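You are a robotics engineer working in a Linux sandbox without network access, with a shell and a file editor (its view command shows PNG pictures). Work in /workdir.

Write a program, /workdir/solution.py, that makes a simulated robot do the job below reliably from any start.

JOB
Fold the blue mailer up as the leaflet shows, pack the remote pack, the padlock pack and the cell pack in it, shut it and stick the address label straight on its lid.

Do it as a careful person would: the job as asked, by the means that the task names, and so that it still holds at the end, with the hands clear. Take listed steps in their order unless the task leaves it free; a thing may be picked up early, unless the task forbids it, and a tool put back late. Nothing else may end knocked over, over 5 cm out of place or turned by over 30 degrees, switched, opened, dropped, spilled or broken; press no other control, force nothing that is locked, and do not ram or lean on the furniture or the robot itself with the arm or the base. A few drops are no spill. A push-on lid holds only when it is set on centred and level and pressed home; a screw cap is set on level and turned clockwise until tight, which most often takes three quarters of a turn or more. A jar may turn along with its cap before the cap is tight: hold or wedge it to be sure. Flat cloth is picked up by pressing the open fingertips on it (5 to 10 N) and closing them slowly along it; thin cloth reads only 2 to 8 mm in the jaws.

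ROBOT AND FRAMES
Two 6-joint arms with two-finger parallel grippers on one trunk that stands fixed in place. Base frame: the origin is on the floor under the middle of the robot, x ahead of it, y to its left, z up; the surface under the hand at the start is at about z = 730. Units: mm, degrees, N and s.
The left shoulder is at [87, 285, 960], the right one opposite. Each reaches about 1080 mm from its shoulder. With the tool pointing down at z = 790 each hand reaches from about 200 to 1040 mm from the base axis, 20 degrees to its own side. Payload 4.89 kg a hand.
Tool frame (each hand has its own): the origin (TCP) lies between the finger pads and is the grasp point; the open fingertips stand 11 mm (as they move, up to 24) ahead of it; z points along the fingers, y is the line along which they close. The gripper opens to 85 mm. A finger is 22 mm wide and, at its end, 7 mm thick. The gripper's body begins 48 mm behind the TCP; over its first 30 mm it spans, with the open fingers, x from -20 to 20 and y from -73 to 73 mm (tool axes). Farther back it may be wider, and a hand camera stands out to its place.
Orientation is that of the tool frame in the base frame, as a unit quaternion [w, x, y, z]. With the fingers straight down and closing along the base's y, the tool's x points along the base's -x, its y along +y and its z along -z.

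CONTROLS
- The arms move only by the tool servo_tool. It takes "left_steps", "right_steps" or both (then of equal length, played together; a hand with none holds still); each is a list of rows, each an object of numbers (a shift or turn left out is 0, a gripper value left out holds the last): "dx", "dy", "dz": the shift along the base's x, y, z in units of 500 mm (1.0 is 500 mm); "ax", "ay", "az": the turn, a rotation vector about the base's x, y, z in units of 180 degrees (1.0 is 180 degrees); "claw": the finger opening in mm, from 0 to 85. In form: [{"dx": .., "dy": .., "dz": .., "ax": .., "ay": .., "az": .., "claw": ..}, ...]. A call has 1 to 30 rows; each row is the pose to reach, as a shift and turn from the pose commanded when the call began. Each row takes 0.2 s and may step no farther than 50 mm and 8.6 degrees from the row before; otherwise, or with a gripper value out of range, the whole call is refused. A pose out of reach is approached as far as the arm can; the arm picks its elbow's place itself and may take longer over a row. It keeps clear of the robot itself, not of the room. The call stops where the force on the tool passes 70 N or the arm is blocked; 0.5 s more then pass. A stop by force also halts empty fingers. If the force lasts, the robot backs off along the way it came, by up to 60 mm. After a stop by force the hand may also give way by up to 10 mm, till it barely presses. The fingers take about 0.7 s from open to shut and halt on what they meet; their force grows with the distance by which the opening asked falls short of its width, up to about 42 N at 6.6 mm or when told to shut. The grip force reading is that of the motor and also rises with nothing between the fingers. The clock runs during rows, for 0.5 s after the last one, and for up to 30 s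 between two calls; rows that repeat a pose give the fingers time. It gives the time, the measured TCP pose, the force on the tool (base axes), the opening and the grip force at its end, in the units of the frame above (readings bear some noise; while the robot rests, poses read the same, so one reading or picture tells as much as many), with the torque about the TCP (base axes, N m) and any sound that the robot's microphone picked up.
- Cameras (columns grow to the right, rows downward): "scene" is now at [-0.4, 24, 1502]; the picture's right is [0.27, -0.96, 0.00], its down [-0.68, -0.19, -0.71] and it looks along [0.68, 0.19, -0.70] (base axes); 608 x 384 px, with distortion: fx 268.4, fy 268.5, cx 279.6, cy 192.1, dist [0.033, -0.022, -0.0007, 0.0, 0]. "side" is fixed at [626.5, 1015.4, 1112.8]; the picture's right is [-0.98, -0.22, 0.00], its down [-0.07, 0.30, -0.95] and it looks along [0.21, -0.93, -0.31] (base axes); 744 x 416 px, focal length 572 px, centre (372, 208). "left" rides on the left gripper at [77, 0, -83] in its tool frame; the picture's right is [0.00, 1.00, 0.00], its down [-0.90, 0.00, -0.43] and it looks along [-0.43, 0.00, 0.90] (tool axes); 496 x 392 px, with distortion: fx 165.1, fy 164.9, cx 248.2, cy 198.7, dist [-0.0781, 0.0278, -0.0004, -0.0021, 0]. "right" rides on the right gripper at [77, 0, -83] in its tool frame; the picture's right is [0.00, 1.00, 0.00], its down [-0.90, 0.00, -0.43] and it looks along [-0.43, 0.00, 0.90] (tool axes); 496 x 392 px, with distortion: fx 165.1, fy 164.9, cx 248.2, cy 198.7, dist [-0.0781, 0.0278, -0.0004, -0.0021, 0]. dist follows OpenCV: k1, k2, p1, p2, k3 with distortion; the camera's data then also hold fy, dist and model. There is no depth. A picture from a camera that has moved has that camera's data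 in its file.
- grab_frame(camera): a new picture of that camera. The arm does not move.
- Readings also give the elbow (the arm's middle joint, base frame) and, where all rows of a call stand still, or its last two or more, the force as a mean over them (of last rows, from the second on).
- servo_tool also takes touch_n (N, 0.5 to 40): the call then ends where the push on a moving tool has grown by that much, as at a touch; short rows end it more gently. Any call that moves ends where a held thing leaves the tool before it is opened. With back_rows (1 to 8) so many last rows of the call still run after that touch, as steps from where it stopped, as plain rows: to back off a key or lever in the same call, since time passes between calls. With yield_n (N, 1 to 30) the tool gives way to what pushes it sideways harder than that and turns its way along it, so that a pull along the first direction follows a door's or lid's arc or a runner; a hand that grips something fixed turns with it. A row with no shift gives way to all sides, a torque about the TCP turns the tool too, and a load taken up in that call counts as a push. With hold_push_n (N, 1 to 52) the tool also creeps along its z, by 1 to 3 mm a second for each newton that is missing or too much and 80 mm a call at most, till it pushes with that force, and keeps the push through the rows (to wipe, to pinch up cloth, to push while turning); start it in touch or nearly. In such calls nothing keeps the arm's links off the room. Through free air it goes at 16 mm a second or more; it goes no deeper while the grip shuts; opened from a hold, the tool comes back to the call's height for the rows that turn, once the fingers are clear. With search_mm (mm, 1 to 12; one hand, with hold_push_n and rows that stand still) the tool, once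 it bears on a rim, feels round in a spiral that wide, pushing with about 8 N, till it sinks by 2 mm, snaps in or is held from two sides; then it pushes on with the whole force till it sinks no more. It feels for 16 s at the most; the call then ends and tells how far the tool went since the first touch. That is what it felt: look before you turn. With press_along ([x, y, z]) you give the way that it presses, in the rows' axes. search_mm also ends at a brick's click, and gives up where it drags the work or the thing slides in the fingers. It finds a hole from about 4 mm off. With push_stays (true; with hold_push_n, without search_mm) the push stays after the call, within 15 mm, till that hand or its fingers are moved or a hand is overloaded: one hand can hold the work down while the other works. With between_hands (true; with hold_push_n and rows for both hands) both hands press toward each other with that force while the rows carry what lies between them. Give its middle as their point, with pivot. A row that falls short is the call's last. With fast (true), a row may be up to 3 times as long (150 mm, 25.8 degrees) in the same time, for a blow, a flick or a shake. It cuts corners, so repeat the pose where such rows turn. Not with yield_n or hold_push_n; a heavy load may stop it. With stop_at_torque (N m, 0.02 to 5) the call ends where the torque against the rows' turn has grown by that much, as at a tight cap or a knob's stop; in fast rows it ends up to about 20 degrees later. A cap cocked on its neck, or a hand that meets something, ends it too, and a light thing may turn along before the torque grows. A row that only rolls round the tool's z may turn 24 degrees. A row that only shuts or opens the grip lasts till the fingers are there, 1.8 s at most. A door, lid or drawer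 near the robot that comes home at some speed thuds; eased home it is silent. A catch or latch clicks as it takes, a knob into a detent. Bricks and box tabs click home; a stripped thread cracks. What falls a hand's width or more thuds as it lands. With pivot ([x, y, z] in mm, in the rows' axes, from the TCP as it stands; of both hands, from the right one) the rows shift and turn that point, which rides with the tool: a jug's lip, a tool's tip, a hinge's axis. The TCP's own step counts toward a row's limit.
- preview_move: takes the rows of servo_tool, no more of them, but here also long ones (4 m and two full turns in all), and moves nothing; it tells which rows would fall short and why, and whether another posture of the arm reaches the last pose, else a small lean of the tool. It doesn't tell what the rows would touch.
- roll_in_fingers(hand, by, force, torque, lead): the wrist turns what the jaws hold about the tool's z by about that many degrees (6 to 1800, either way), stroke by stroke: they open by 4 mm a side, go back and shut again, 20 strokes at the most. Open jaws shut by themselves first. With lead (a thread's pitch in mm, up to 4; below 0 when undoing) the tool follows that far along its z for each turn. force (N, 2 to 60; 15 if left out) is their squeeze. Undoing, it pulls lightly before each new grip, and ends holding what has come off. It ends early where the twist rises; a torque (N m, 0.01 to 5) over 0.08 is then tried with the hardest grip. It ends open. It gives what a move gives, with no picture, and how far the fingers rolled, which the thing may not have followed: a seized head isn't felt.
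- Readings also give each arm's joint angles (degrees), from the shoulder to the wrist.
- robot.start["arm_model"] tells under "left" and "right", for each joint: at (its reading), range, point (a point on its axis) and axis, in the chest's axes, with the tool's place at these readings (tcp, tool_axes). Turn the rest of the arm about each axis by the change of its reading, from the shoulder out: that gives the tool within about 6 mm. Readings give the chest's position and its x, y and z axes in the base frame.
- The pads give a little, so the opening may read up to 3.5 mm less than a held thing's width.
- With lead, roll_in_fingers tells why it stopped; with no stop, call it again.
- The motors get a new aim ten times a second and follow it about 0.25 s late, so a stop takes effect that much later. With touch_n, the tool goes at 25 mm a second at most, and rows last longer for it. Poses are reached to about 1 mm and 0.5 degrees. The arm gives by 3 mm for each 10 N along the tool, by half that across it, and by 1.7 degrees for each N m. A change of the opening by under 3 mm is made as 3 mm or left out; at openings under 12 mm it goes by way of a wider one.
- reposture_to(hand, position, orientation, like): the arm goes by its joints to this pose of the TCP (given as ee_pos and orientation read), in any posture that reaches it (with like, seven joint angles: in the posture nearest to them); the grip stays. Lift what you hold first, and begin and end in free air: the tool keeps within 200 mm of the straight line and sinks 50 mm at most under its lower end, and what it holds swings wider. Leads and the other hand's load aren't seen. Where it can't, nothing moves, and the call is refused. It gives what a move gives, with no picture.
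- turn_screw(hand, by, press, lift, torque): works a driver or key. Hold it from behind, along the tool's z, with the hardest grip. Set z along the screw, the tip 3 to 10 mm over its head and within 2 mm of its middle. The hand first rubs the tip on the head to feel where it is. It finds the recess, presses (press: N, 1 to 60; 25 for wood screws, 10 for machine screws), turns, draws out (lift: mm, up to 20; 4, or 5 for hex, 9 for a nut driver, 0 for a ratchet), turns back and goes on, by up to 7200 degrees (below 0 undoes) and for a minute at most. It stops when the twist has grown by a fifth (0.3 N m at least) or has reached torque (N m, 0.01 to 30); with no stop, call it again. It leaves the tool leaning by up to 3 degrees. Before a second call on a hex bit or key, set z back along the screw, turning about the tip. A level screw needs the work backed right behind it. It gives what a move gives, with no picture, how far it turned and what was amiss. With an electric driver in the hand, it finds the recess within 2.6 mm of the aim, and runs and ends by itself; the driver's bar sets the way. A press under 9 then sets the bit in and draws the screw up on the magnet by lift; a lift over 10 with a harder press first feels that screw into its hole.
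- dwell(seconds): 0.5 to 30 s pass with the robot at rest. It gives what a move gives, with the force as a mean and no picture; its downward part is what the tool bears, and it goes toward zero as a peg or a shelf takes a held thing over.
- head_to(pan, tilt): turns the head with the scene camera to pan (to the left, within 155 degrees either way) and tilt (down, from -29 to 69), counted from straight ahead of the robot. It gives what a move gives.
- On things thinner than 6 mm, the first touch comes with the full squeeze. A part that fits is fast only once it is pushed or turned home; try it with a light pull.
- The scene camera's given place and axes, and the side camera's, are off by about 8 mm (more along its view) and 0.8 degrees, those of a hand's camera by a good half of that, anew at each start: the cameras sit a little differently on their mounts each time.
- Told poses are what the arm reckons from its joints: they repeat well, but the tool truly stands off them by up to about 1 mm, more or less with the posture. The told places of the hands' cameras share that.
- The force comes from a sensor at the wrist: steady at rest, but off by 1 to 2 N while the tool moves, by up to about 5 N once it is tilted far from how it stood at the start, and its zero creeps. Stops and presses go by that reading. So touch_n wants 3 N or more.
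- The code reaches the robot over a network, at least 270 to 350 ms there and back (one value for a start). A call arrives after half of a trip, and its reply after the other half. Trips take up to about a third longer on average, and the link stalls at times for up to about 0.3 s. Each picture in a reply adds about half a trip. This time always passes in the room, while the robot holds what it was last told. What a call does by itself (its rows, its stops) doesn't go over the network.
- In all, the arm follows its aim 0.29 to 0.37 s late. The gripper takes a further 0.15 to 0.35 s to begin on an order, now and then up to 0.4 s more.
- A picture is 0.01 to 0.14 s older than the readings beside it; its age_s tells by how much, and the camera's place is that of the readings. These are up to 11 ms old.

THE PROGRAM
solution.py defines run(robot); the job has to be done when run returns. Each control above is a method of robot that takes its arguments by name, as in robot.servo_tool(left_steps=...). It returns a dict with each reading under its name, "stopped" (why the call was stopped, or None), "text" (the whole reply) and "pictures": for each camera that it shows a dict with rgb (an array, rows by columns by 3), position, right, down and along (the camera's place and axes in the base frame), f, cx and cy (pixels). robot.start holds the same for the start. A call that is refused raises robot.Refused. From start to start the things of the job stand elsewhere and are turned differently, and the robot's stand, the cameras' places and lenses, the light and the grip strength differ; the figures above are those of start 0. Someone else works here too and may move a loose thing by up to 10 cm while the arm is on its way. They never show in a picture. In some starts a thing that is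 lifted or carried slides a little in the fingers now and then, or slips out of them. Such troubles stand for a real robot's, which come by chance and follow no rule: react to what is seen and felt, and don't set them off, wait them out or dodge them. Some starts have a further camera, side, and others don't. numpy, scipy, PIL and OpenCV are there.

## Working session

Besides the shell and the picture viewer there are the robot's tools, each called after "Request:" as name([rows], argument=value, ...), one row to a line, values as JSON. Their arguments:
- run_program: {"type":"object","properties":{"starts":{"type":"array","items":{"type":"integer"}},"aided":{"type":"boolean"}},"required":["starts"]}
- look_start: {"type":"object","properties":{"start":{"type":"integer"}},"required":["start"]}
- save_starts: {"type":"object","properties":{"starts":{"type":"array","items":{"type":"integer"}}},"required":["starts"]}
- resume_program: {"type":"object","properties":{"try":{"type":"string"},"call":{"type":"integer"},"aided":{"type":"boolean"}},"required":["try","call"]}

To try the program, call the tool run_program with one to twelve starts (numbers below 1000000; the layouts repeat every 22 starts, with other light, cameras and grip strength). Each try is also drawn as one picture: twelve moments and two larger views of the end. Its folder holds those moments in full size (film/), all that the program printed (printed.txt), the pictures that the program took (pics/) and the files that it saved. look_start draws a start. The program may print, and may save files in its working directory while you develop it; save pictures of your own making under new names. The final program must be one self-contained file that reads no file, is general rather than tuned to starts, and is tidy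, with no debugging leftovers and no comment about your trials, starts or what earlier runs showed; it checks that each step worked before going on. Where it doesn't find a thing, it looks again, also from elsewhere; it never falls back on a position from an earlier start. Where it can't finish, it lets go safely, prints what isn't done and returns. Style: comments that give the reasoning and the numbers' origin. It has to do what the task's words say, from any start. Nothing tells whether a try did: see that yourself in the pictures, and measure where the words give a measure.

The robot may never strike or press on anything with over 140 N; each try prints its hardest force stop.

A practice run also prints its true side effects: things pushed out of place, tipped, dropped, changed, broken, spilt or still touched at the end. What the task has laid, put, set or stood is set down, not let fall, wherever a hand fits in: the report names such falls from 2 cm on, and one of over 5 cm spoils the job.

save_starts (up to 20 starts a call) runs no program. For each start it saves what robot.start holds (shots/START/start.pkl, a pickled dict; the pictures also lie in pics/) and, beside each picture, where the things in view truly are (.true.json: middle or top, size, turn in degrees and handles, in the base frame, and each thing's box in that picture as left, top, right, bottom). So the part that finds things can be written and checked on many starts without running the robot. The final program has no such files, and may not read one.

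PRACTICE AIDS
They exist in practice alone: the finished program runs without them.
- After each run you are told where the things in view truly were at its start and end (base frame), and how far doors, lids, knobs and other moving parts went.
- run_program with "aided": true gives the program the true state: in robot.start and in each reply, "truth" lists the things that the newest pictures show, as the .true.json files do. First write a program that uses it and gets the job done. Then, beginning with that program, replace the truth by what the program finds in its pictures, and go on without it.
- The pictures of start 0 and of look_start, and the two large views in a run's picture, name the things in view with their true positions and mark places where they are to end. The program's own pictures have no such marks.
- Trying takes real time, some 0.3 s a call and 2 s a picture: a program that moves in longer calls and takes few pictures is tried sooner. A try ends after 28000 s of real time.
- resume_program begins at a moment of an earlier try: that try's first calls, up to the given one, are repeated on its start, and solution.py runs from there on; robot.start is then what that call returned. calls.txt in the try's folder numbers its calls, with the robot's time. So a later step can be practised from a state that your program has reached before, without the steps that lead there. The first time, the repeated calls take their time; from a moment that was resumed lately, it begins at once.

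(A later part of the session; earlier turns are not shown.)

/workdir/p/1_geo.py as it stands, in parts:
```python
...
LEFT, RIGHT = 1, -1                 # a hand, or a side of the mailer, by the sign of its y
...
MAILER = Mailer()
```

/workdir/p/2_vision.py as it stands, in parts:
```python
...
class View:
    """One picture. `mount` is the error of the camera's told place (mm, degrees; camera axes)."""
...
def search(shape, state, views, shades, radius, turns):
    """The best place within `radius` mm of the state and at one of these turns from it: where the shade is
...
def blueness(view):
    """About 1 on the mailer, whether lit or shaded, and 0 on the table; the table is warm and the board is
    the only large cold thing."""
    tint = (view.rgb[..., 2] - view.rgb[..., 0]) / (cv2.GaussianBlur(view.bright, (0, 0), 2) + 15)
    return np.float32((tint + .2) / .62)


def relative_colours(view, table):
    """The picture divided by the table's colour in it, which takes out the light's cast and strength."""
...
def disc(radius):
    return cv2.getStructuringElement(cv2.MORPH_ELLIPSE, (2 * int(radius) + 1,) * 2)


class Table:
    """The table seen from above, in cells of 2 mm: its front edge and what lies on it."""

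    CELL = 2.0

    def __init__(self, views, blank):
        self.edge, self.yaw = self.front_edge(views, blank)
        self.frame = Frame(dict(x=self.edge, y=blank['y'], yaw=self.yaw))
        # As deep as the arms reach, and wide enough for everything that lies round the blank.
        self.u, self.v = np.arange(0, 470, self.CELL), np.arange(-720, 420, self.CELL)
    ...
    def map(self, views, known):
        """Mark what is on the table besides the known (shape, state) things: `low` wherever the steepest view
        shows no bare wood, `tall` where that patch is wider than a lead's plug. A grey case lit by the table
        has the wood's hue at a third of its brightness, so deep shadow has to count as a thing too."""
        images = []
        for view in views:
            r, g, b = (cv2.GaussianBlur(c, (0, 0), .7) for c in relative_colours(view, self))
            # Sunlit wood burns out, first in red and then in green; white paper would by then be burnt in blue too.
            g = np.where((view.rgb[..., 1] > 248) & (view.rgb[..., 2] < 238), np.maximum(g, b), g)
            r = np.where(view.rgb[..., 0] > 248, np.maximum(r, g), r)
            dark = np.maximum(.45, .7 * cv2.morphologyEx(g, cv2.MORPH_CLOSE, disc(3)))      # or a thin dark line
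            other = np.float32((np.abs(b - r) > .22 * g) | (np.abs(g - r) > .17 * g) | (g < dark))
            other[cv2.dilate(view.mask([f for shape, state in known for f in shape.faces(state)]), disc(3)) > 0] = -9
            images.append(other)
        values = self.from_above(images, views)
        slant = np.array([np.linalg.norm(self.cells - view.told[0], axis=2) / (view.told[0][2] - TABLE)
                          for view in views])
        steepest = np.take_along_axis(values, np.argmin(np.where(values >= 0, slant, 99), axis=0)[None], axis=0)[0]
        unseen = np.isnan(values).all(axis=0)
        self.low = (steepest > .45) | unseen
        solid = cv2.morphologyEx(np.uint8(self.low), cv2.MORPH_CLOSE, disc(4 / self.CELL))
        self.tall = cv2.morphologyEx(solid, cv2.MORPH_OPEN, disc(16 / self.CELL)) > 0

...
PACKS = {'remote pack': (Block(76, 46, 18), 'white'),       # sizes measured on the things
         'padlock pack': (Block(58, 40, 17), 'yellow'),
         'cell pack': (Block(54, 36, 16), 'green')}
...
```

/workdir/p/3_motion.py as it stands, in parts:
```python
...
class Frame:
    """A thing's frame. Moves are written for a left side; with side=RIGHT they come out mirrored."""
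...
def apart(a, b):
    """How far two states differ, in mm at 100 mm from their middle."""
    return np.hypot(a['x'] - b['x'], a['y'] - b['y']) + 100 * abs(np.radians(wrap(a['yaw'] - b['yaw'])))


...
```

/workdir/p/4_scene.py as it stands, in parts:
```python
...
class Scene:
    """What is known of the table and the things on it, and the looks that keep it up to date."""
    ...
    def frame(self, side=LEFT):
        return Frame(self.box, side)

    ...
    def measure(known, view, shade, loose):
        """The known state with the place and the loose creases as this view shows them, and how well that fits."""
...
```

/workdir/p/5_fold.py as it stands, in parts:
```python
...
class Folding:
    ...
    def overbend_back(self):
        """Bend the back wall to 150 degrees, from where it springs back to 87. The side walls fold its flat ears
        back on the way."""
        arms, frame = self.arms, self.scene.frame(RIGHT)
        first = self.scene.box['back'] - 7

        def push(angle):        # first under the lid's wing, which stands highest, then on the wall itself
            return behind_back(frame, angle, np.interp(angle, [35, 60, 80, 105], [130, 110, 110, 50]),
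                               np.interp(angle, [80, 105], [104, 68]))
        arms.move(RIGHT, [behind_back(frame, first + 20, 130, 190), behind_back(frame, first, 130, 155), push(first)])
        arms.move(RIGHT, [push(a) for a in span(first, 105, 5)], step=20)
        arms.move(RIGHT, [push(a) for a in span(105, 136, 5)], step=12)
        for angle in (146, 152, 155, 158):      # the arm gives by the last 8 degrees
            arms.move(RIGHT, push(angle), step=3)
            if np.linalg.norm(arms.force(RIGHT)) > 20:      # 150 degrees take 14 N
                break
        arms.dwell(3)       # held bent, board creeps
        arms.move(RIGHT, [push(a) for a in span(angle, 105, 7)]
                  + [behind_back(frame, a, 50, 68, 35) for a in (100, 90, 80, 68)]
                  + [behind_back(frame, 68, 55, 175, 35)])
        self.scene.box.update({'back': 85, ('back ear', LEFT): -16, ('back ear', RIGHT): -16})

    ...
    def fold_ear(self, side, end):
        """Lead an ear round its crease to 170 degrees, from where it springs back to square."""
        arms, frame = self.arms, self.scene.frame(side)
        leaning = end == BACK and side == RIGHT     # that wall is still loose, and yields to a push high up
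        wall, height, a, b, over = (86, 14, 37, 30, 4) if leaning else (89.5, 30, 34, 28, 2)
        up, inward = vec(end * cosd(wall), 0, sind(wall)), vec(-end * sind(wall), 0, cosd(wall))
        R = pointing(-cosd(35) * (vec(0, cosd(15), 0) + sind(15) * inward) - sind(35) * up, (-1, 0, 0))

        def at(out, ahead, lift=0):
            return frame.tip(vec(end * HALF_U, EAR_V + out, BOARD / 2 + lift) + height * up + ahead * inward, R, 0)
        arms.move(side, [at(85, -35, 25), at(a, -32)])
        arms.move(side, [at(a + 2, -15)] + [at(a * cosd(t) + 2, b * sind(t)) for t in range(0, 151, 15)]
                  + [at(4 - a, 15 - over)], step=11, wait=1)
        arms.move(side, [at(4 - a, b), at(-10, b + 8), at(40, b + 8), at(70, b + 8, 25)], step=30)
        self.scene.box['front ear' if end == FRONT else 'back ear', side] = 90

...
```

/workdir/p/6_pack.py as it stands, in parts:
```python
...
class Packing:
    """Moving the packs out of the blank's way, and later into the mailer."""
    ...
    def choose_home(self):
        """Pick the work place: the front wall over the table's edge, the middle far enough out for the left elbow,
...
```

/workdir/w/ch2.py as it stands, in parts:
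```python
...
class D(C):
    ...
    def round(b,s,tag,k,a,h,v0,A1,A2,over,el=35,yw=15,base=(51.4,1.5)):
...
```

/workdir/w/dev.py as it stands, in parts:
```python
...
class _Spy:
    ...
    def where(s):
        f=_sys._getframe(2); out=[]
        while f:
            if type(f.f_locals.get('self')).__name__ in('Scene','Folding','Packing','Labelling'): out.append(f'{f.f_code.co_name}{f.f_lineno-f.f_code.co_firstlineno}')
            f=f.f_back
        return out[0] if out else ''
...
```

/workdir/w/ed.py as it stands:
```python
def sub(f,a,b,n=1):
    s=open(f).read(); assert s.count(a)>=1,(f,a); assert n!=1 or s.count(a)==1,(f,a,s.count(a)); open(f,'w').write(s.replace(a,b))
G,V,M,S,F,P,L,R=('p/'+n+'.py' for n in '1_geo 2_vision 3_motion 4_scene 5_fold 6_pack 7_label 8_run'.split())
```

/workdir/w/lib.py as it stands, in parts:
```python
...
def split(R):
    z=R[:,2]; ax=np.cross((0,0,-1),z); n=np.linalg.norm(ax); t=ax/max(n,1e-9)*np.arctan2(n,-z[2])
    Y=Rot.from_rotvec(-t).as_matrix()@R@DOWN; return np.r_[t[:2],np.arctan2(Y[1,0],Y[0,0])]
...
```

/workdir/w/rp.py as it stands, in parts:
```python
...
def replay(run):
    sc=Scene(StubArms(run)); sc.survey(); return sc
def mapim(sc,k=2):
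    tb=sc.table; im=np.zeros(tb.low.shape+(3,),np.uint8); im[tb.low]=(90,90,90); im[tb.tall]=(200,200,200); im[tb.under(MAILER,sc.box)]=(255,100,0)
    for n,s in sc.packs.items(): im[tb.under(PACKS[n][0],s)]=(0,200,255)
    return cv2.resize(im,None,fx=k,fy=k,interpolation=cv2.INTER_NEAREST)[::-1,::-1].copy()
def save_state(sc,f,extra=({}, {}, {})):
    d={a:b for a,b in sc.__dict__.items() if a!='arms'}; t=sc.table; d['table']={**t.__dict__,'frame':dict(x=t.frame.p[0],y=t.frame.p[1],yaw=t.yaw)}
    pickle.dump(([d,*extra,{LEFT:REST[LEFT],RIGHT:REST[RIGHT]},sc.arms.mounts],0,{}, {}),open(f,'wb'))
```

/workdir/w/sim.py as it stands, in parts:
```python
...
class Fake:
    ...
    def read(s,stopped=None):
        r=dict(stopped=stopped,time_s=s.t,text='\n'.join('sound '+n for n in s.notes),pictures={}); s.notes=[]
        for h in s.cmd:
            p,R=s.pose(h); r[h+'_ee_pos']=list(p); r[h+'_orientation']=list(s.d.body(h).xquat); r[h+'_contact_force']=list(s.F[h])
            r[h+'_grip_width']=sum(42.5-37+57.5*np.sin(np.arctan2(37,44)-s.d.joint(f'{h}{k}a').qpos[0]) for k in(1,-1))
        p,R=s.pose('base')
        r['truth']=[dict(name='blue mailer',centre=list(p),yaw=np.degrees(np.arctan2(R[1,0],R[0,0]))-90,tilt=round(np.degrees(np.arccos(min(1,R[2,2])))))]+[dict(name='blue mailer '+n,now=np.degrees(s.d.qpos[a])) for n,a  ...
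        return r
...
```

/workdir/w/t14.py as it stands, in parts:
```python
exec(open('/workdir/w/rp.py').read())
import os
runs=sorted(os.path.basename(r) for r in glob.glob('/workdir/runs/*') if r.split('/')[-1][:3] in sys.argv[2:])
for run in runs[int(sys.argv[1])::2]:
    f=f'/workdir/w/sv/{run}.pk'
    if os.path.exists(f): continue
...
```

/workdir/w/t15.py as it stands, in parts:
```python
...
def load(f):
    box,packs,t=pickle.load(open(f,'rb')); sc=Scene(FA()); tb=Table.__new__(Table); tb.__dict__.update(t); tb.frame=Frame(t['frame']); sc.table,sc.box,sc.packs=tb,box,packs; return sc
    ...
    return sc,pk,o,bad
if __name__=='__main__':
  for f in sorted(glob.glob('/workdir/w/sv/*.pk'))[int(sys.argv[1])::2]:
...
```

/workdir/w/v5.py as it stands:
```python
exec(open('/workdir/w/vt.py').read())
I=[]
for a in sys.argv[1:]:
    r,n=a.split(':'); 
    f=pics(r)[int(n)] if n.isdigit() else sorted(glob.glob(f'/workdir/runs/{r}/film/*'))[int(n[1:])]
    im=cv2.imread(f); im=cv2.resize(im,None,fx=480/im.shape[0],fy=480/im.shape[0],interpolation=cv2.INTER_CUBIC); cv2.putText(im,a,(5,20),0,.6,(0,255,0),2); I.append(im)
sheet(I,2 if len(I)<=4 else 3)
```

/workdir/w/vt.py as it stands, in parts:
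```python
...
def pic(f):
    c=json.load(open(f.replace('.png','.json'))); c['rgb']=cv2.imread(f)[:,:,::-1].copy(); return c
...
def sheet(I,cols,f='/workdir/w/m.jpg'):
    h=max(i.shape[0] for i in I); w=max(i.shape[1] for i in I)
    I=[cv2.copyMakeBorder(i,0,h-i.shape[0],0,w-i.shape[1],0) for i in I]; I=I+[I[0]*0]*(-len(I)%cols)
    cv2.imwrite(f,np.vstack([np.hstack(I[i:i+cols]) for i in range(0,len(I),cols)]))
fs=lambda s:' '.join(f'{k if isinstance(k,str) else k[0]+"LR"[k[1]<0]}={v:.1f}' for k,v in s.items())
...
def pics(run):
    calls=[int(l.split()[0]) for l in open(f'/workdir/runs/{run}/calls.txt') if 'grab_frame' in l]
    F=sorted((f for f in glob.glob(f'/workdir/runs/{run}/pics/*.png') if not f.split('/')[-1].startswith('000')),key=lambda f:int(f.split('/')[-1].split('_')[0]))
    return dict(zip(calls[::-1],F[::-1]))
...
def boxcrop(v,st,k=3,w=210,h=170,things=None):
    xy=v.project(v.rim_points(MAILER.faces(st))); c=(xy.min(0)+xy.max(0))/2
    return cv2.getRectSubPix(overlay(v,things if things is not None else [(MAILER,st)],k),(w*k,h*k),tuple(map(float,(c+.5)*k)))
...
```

View /workdir/w/m.jpg

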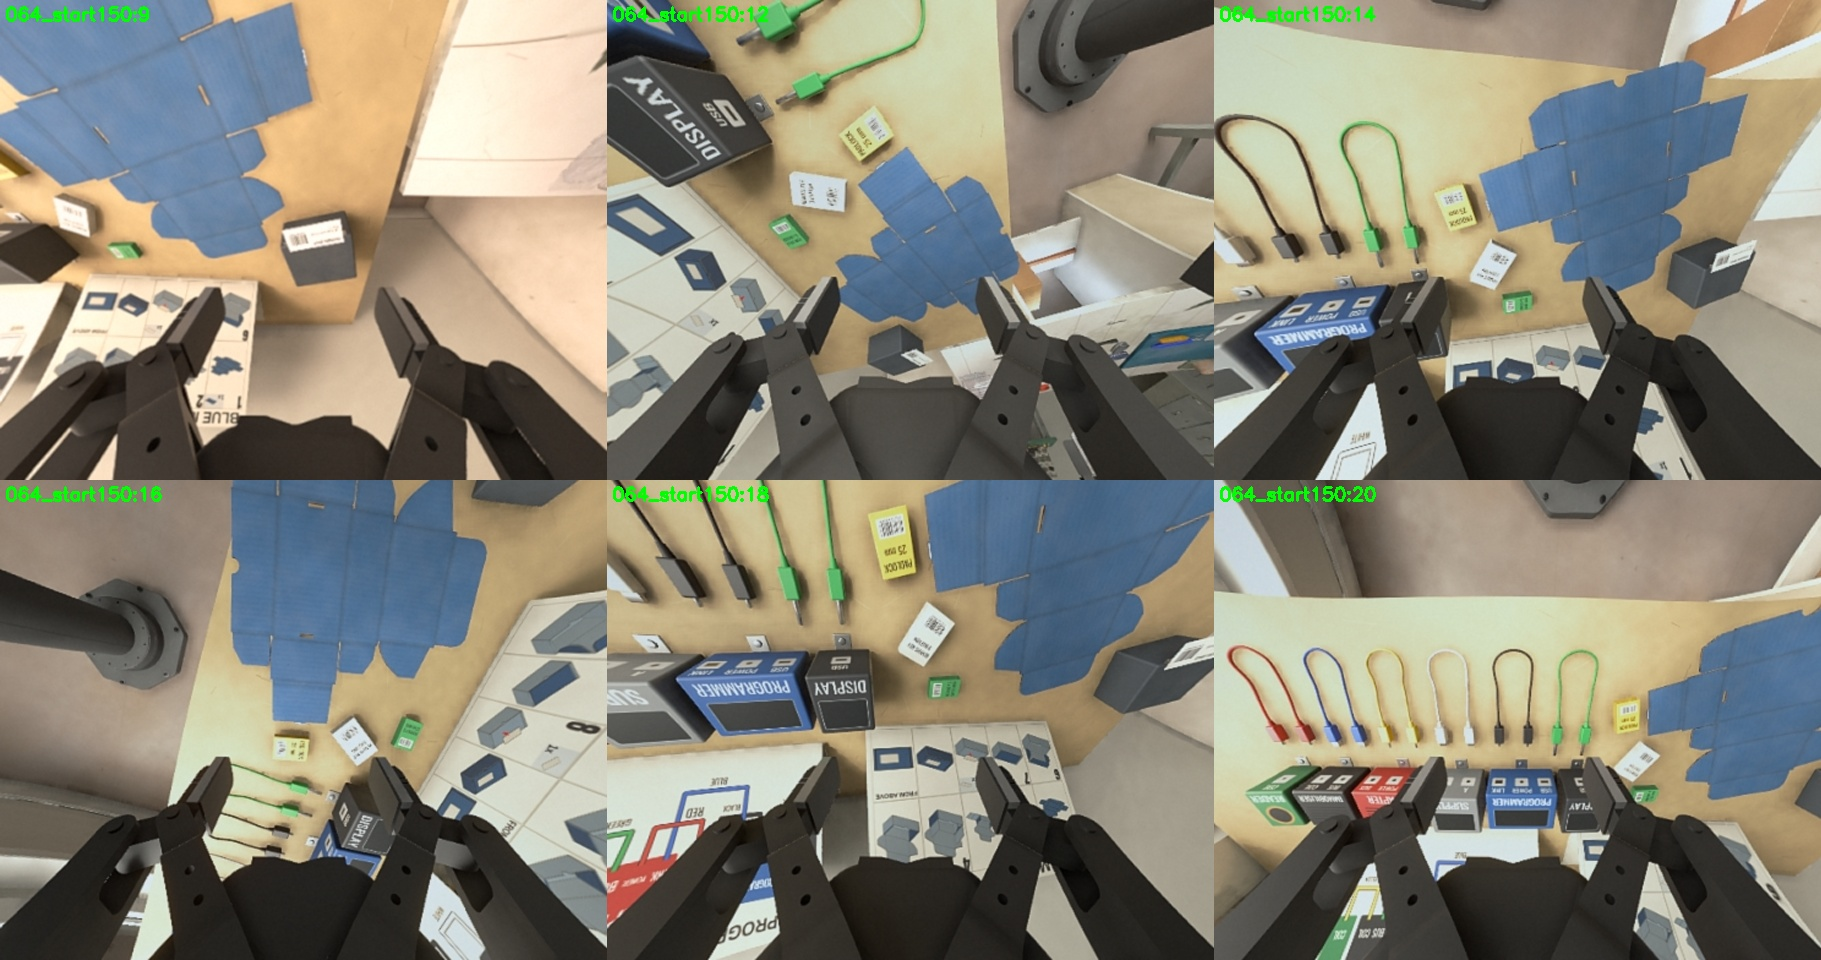

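```bash
cd /workdir; python - <<'E'
exec(open('/workdir/w/vt.py').read())
im=pic(pics('064_start150')[20])['rgb']
for r in (130,150,170): print(r,[tuple(int(x) for x in im[r,c]) for c in range(20,340,40)])
print(np.percentile(im.reshape(-1,3),[99,99.9,100],axis=0))
E
cat > w/t17.py <<'E'
# cache the survey views of runs (with fitted mounts) for map tests
exec(open('/workdir/w/rp.py').read())
import os
runs=sorted(os.path.basename(r) for r in glob.glob('/workdir/runs/*') if r.split('/')[-1][:3] in sys.argv[2:])
for run in runs[int(sys.argv[1])::2]:
    f=f'/workdir/w/sv/{run}.mt'
    if os.path.exists(f): continue
    sc=replay(run); pickle.dump((sc.arms.mounts,len(sc.arms.views)),open(f,'wb'))
    t=sc.table; pickle.dump((sc.box,sc.packs,{**t.__dict__,'frame':dict(x=t.frame.p[0],y=t.frame.p[1],yaw=t.yaw)}),open(f[:-2]+'pk','wb'))
E
export OMP_NUM_THREADS=1 OPENBLAS_NUM_THREADS=1; time (timeout 560 python w/t17.py 0 046 047 054 060 064 & timeout 560 python w/t17.py 1 046 047 054 060 064; wait); ls w/sv/*.mt | wc -l
```

```text
130 [(206, 218, 194), (208, 217, 189), (209, 214, 182), (209, 215, 181), (211, 219, 186), (211, 223, 191), (212, 220, 183), (213, 209, 164)]
150 [(196, 176, 135), (208, 218, 189), (136, 142, 160), (210, 215, 178), (211, 196, 151), (212, 219, 184), (118, 103, 72), (215, 208, 162)]
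170 [(207, 220, 198), (207, 171, 135), (211, 223, 195), (210, 206, 165), (197, 190, 169), (213, 216, 177), (208, 187, 143), (215, 208, 160)]
[[218. 226. 225.]
 [226. 229. 232.]
 [255. 239. 251.]]
60
real	1m16.700s
user	2m12.957s
sys	0m3.160s
```

```bash
cd /workdir; cat > /tmp/e.py <<'E'
exec(open('w/ed.py').read())
sub(V,"""        shows no bare wood, `tall` where that patch is wider than a lead's plug. A grey case lit by the table
        has the wood's hue at a third of its brightness, so deep shadow has to count as a thing too.\"\"\"
        images = []
        for view in views:
            r, g, b = (cv2.GaussianBlur(c, (0, 0), .7) for c in relative_colours(view, self))
            # Sunlit wood burns out, first in red and then in green; white paper would by then be burnt in blue too.
            g = np.where((view.rgb[..., 1] > 248) & (view.rgb[..., 2] < 238), np.maximum(g, b), g)
            r = np.where(view.rgb[..., 0] > 248, np.maximum(r, g), r)
            dark = np.maximum(.45, .7 * cv2.morphologyEx(g, cv2.MORPH_CLOSE, disc(3)))      # or a thin dark line
            other = np.float32((np.abs(b - r) > .22 * g) | (np.abs(g - r) > .17 * g) | (g < dark))
""","""        shows no bare wood, `tall` where that patch is wider than a lead's plug.\"\"\"
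        images = []
        for view in views:
            other = np.float32(~bare_wood(view, self))
""")
sub(V,"""class Table:
    \"\"\"The table seen""","""def bare_wood(view, table):
    \"\"\"The pixels that show the table's top. A grey case lit by the table has the wood's hue at a third of its
    brightness, so deep shadow has to count as a thing, and so has a thin dark line.\"\"\"
    r, g, b = (cv2.GaussianBlur(c, (0, 0), .7) for c in relative_colours(view, table))
    dark = np.maximum(.45, .7 * cv2.morphologyEx(g, cv2.MORPH_CLOSE, disc(3)))
    wood = (np.abs(b - r) < .22 * g) & (np.abs(g - r) < .17 * g) & (g > dark)
    # In strong light wood burns out to any pale colour. Unlike a pale thing, it does so by degrees: so a bright,
    # smooth patch that has the wood's colour in some part is wood all over.
    rough = np.max([cv2.morphologyEx(cv2.GaussianBlur(c, (0, 0), .8), cv2.MORPH_GRADIENT, disc(1)) for c in (r, g, b)],
                   axis=0)
    _, patch = cv2.connectedComponents(np.uint8((rough < .04) & (np.minimum(r, g) > .9)), connectivity=4)
    share = np.bincount(patch.ravel(), wood.ravel()) / np.bincount(patch.ravel())
    return wood | ((patch > 0) & (share[patch] > .05))


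class Table:
    \"\"\"The table seen""")
E
python /tmp/e.py
cat > w/t18.py <<'E'
# new maps on cached surveys: t18.py [runs...] -> sheet, false area in the front strip
exec(open('/workdir/w/rp.py').read())
import os
def views_of(run):
    M,n=pickle.load(open(f'/workdir/w/sv/{run}.mt','rb')); F=[f for _,f in sorted(pics(run).items())][:n]
    V=[View(c,pic(f),M[c]) for f in F for c in ['left' if 'left' in f else 'right']]
    return V[-9:]
def remap(run):
    box,packs,t=pickle.load(open(f'/workdir/w/sv/{run}.pk','rb')); sc=Scene(None); tb=Table.__new__(Table); tb.__dict__.update(t); tb.frame=Frame(t['frame']); sc.table,sc.box,sc.packs=tb,box,packs
    old=tb.tall.copy(),tb.low.copy(); tb.map(views_of(run),[(MAILER,box)]+[(PACKS[n][0],s) for n,s in packs.items()]); return sc,old
if __name__=='__main__':
    runs=[a for a in sys.argv[1:] if a!='save'] or sorted(os.path.basename(f)[:-3] for f in glob.glob('/workdir/w/sv/*.mt')); I=[]
    for run in runs:
        sc,(ot,ol)=remap(run); tb=sc.table; zone=(tb.u[:,None]<200)&(tb.u[:,None]>8)&(tb.cells[...,1]>-400)&(tb.cells[...,1]<400)
        print(run,'false old/new',(ot&zone).sum(),(tb.tall&zone).sum(),'low',(ol&zone).sum(),(tb.low&zone).sum(),'lost',(ot&~tb.tall&~zone).sum(),'gained',(~ot&tb.tall&~zone).sum(),end=' | ' if len(I)%2==0 else '\n')
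        im=mapim(sc,1); im[(ot&~tb.tall)[::-1,::-1]]=(0,0,255); im[(~ot&tb.tall)[::-1,::-1]]=(0,255,0); cv2.putText(im,run[9:],(5,220),0,.8,(255,0,255),2); I.append(cv2.resize(im,None,fx=.66,fy=.66,interpolation=cv2.INTER_AREA) if len(runs)>12 else im)
        if 'save' in sys.argv: pickle.dump((sc.box,sc.packs,{**tb.__dict__,'frame':dict(x=tb.frame.p[0],y=tb.frame.p[1],yaw=tb.yaw)}),open(f'/workdir/w/sv/{run}.pk','wb'))
    sheet(I,5 if len(runs)>12 else 3)
E
python w/t18.py | sed 's/0[0-9]*_start//g; s/false old.new//g'
```

```text
25  0 0 low 835 839 lost 0 gained 0 | 26  0 0 low 1016 1137 lost 0 gained 0
27  0 0 low 857 1032 lost 0 gained 0 | 30  0 0 low 825 950 lost 0 gained 0
35  0 0 low 920 920 lost 0 gained 0 | 36  0 0 low 842 863 lost 0 gained 0
40  0 0 low 755 984 lost 0 gained 0 | 41  0 0 low 784 792 lost 0 gained 0
42  0 0 low 1291 1291 lost 0 gained 346 | 43  0 0 low 1026 1026 lost 0 gained 0
46  0 0 low 890 988 lost 0 gained 0 | 56  0 0 low 893 1151 lost 35 gained 0
100  0 0 low 951 975 lost 0 gained 8 | 101  0 0 low 847 847 lost 0 gained 0
102  0 0 low 940 996 lost 0 gained 0 | 103  0 0 low 1040 1050 lost 0 gained 1047
104  0 0 low 1160 1307 lost 0 gained 0 | 105  0 0 low 1215 1215 lost 0 gained 0
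106  0 0 low 1018 1038 lost 0 gained 62 | 107  0 0 low 1037 1037 lost 0 gained 603
108  0 0 low 811 1014 lost 0 gained 0 | 109  0 0 low 892 1051 lost 52 gained 5
110  0 0 low 1157 1197 lost 17 gained 0 | 111  0 0 low 927 1019 lost 0 gained 0
112  0 0 low 908 908 lost 0 gained 0 | 113  0 0 low 821 926 lost 18 gained 27
114  0 0 low 877 1040 lost 0 gained 25 | 115  0 0 low 1033 1104 lost 0 gained 3
116  0 0 low 1169 1217 lost 8 gained 0 | 117  0 0 low 1060 1067 lost 6 gained 0
118  0 0 low 870 912 lost 482 gained 0 | 119  0 0 low 887 887 lost 0 gained 0
120  0 0 low 676 1219 lost 0 gained 295 | 121  0 0 low 779 1152 lost 0 gained 0
126  0 0 low 1160 1160 lost 0 gained 0 | 130  0 0 low 946 946 lost 0 gained 0
122  0 0 low 1061 1061 lost 0 gained 0 | 123  0 0 low 859 936 lost 0 gained 3192
124  0 0 low 1049 1049 lost 0 gained 0 | 125  0 0 low 1075 1075 lost 7 gained 0
127  0 0 low 1225 1225 lost 0 gained 0 | 128  0 0 low 1070 1070 lost 0 gained 0
129  0 0 low 902 902 lost 10 gained 0 | 131  0 0 low 852 1337 lost 30 gained 0
132  0 0 low 1048 1050 lost 0 gained 0 | 133  0 0 low 855 1034 lost 4 gained 0
134  0 0 low 911 968 lost 0 gained 0 | 135  0 0 low 885 965 lost 0 gained 0
136  0 0 low 1135 1240 lost 0 gained 0 | 137  0 0 low 825 825 lost 0 gained 0
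138  0 0 low 979 979 lost 0 gained 0 | 139  0 0 low 904 1030 lost 0 gained 4423
140  0 0 low 841 991 lost 0 gained 11 | 141  0 0 low 1103 1103 lost 1 gained 0
142  0 0 low 764 764 lost 4 gained 19 | 143  0 0 low 1050 1051 lost 0 gained 0
148  0 0 low 1377 1377 lost 0 gained 0 | 150  6697 0 low 7570 1293 lost 2611 gained 1942
151  0 0 low 644 819 lost 5 gained 0 | 152  0 0 low 821 821 lost 4 gained 0
```

View /workdir/w/m.jpg

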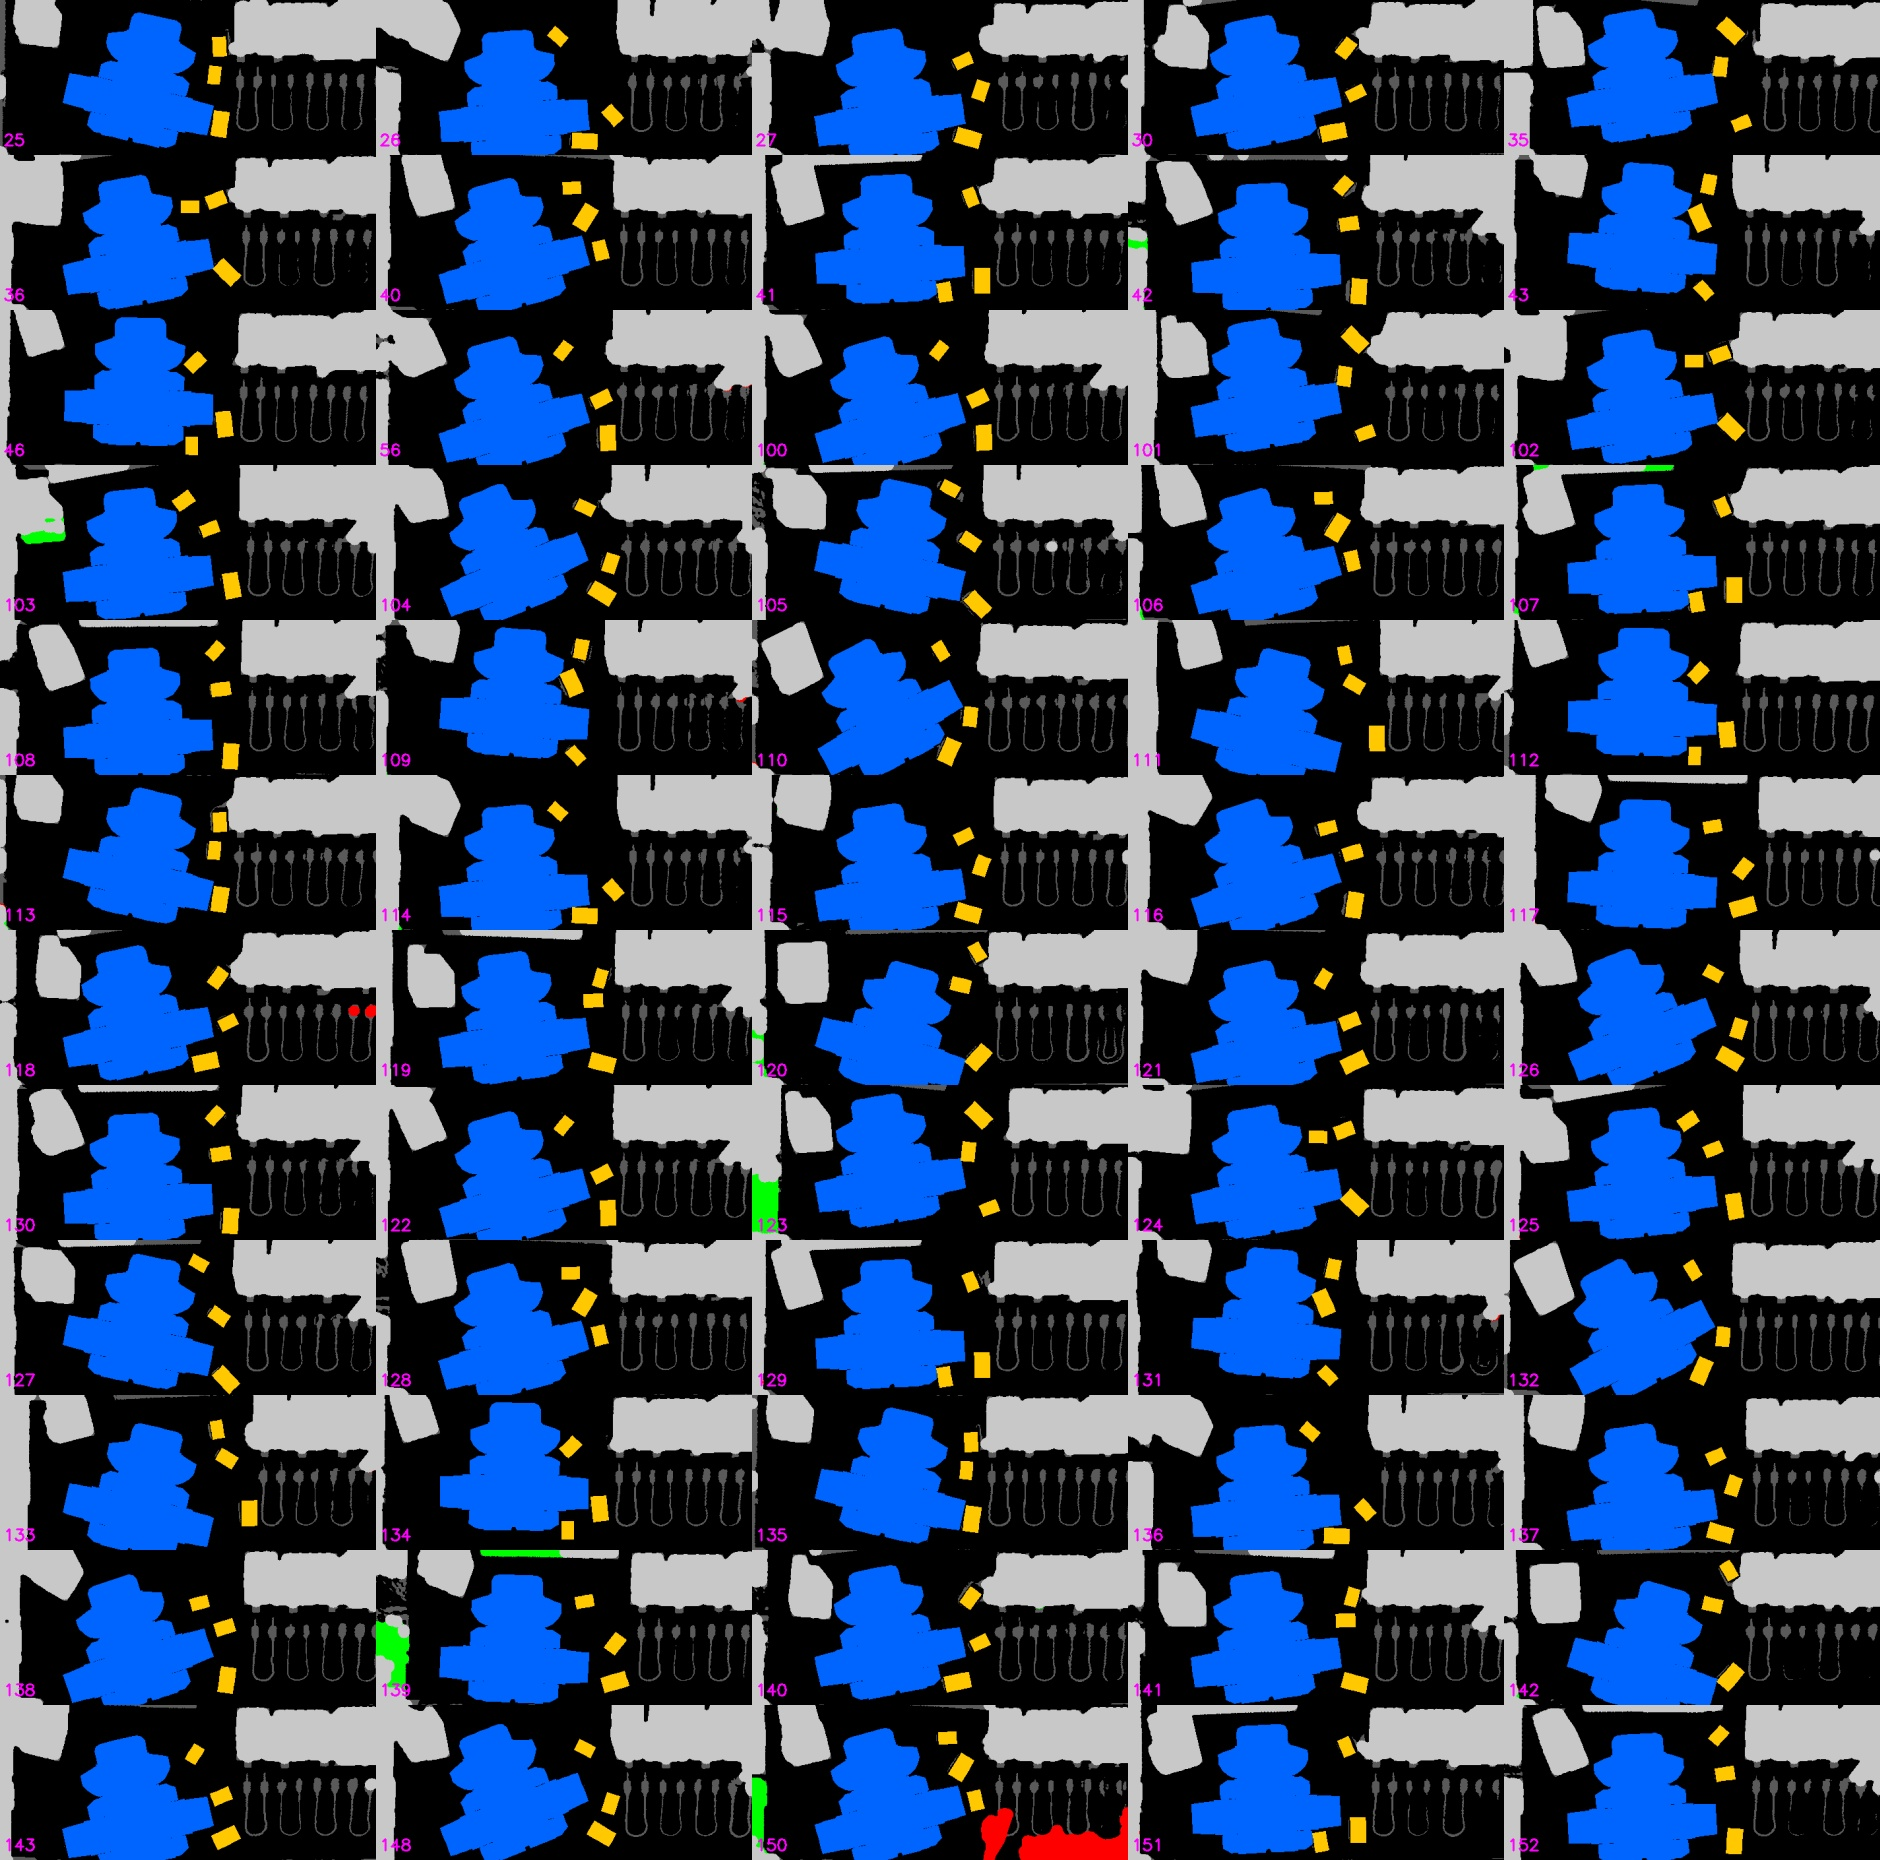

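```bash
cd /workdir; python w/t18.py save >/dev/null; grep grab runs/064_start148/calls.txt | awk '{printf "%s(%s) ",$1,$2}'; echo; python - <<'E'
exec(open('/workdir/w/vt.py').read())
print({n:f.split('_')[-1][0] for n,f in sorted(pics('064_start148').items())})
E
```

```text
3(6.4) 5(9.7) 7(12.9) 9(16.2) 12(22.7) 14(26.8) 16(30.2) 18(34.2) 20(37.6) 35(50.1) 57(80.4) 94(116.4) 116(146.6) 139(179.1) 142(182.2) 155(190.3) 175(220.3) 197(250.0) 210(276.8) 221(304.1) 231(324.6) 242(356.6) 253(383.3) 259(397.4) 261(399.4) 266(410.4) 274(430.0) 281(446.2) 315(525.0) 317(527.0) 322(535.8) 330(555.3) 362(621.4) 380(661.3) 398(700.6) 416(740.0) 434(779.6) 452(818.9) 470(858.4) 
{3: 'l', 5: 'l', 7: 'l', 9: 'l', 12: 'r', 14: 'r', 16: 'r', 18: 'r', 20: 'r', 35: 'r', 57: 'r', 94: 'l', 116: 'r', 139: 'r', 142: 'r', 155: 'r', 175: 'l', 197: 'r', 210: 'l', 221: 'l', 231: 'l', 242: 'r', 253: 'r', 259: 'r', 261: 'r', 266: 'r', 274: 'r', 281: 'r', 315: 'r', 317: 'l', 322: 'l', 330: 'l', 362: 'l', 380: 'l', 398: 'l', 416: 'l', 434: 'l', 452: 'l', 470: 'l'}
```

```bash
cd /workdir; python w/v5.py 064_start148:{317,322,330,362}; sed -n 316,380p runs/064_start148/calls.txt | awk '{printf "%s %s %s; ",$1,$2,substr($4,1,5)}'
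```

```text
316 526.7 servo; 317 527.0 grab_; 318 530.3 servo; 319 532.0 servo; 320 534.1 servo; 321 535.3 servo; 322 535.8 grab_; 323 538.5 servo; 324 542.7 servo; 325 544.8 servo; 326 546.8 servo; 327 550.9 servo; 328 553.1 servo; 329 555.0 servo; 330 555.3 grab_; 331 558.4 servo; 332 559.5 servo; 333 561.0 servo; 334 565.2 servo; 335 567.7 servo; 336 569.9 servo; 337 571.2 servo; 338 574.9 servo; 339 576.6 servo; 340 578.2 servo; 341 580.3 servo; 342 581.9 servo; 343 583.4 servo; 344 586.2 dwell; 345 588.2 servo; 346 589.5 servo; 347 591.4 servo; 348 593.1 servo; 349 594.5 servo; 350 595.8 servo; 351 597.2 servo; 352 598.3 servo; 353 600.5 servo; 354 602.4 servo; 355 604.7 servo; 356 607.3 servo; 357 609.2 servo; 358 611.1 servo; 359 613.5 servo; 360 618.8 servo; 361 621.0 servo; 362 621.4 grab_; 363 626.3 servo; 364 628.0 servo; 365 630.9 servo; 366 632.6 servo; 367 634.0 servo; 368 635.3 servo; 369 636.7 servo; 370 637.9 servo; 371 640.1 servo; 372 642.0 servo; 373 644.4 servo; 374 647.1 servo; 375 649.2 servo; 376 651.2 servo; 377 653.5 servo; 378 658.8 servo; 379 660.9 servo; 380 661.3 grab_; 
```

View /workdir/w/m.jpg

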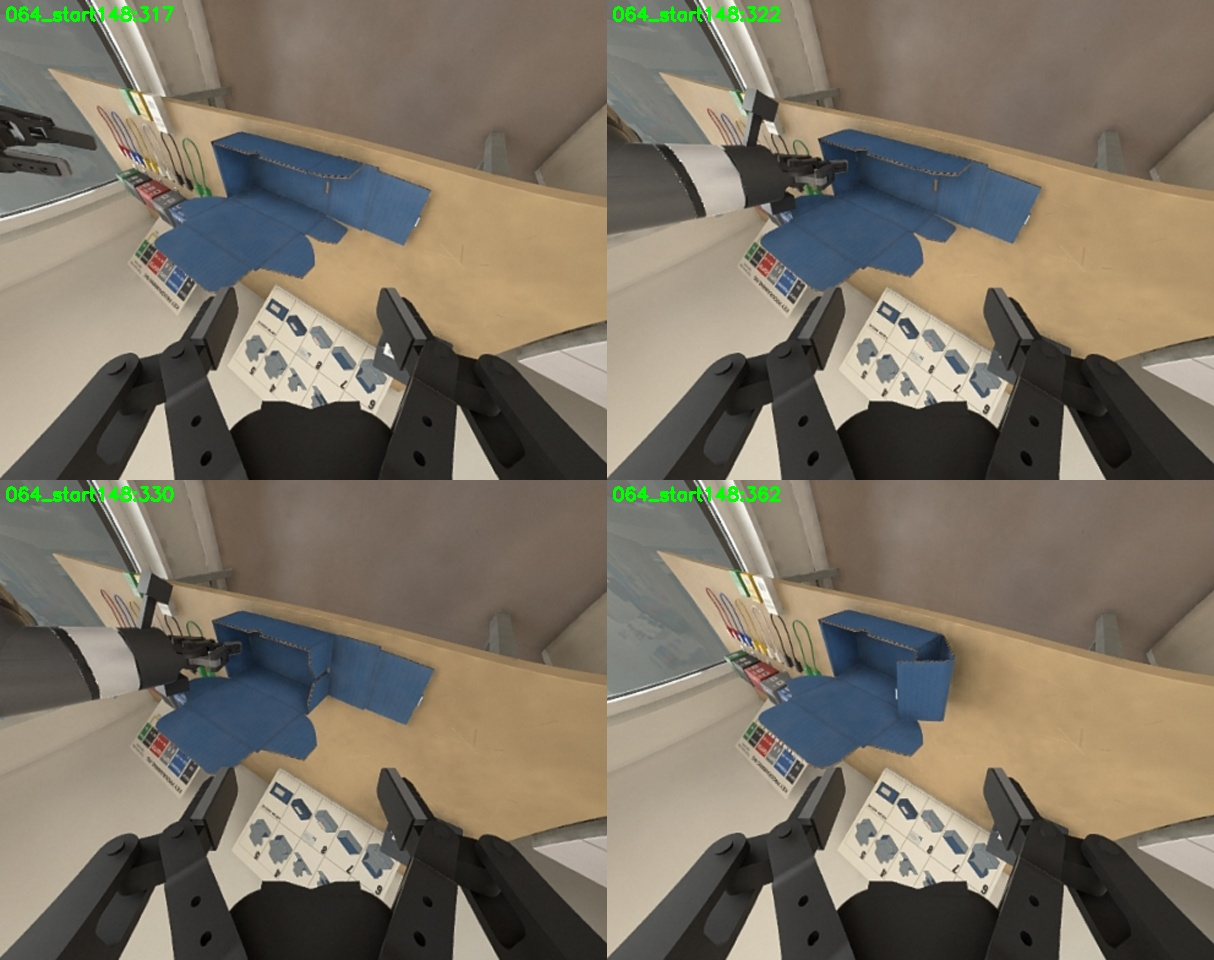

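```bash
cd /workdir; cat > w/t19.py <<'E'
exec(open('/workdir/w/rp.py').read())
run='064_start148'; sc=replay(run); sc.arms.reaches=lambda *a:True; pk=Packing(sc,None); pk.choose_home(); print(fs(sc.home),sc.table.edge,sc.arms.mounts); P=pics(run)
sc.box={**sc.home,'front':89.5,'back':89.5,'lid':0,('outer',RIGHT):90,('strip',RIGHT):88,('inner',RIGHT):92,('front ear',RIGHT):90,('back ear',RIGHT):90,('back ear',LEFT):-16,('outer',LEFT):0}
I=[]
for n,loose in((317,[('outer',LEFT)]),(322,[]),(330,[])):
    if n==330: sc.box.update({('back ear',LEFT):90,('front ear',LEFT):90})
    v=View('left',pic(P[n]),sc.arms.mounts['left']); sh=blueness(v); found,_=search(MAILER,sc.box,[v],[sh],130,range(-36,37,6))
    G=[sc.box]+([found] if apart(found,sc.box)>6 else []); R=[sc.measure(g,v,sh,loose) for g in G]; print(n,[(fs({k:s[k] for k in('x','y','yaw')}),round(q,2)) for s,q in R]); sc.box=max(R,key=lambda t:t[1])[0]
    if n==317: held=dict(sc.box)
    I.append(boxcrop(v,sc.box))
sheet(I,3); save_state(sc,'/workdir/w/s148.pk',({'held':held,'done':{RIGHT}},{},{}))
E
python w/t19.py; cat w/x.py
```

```text
x=724.9 y=215.0 yaw=0.0 649.8766058008911 {'left': array([-2.5 , -5.24,  0.26, -0.33,  0.08,  0.01]), 'right': array([-2.93,  2.95,  1.25, -0.17,  0.07,  0.5 ]), 'scene': array([0., 0., 0., 0., 0., 0.])}
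317 [('x=727.1 y=228.1 yaw=1.0', np.float64(0.85)), ('x=727.1 y=228.1 yaw=1.0', np.float64(0.85))]
322 [('x=723.7 y=215.5 yaw=0.4', np.float64(0.83)), ('x=723.7 y=215.4 yaw=0.3', np.float64(0.83))]
330 [('x=723.2 y=215.8 yaw=0.5', np.float64(0.81)), ('x=723.2 y=215.8 yaw=0.5', np.float64(0.81))]

def CUSTOM(scene,folding,packing,labelling):
    arms=scene.arms
    arms.aim={h:(*arms.measured(h),float(np.clip(arms.width(h),0,85))) for h in NAME}
    for name in PACKS: packing.stow(name)
    folding.fold_flaps(); folding.shut_lid(); labelling.lay(); labelling.press()
CALL=279
FINE=('pad','rem','cell')
```

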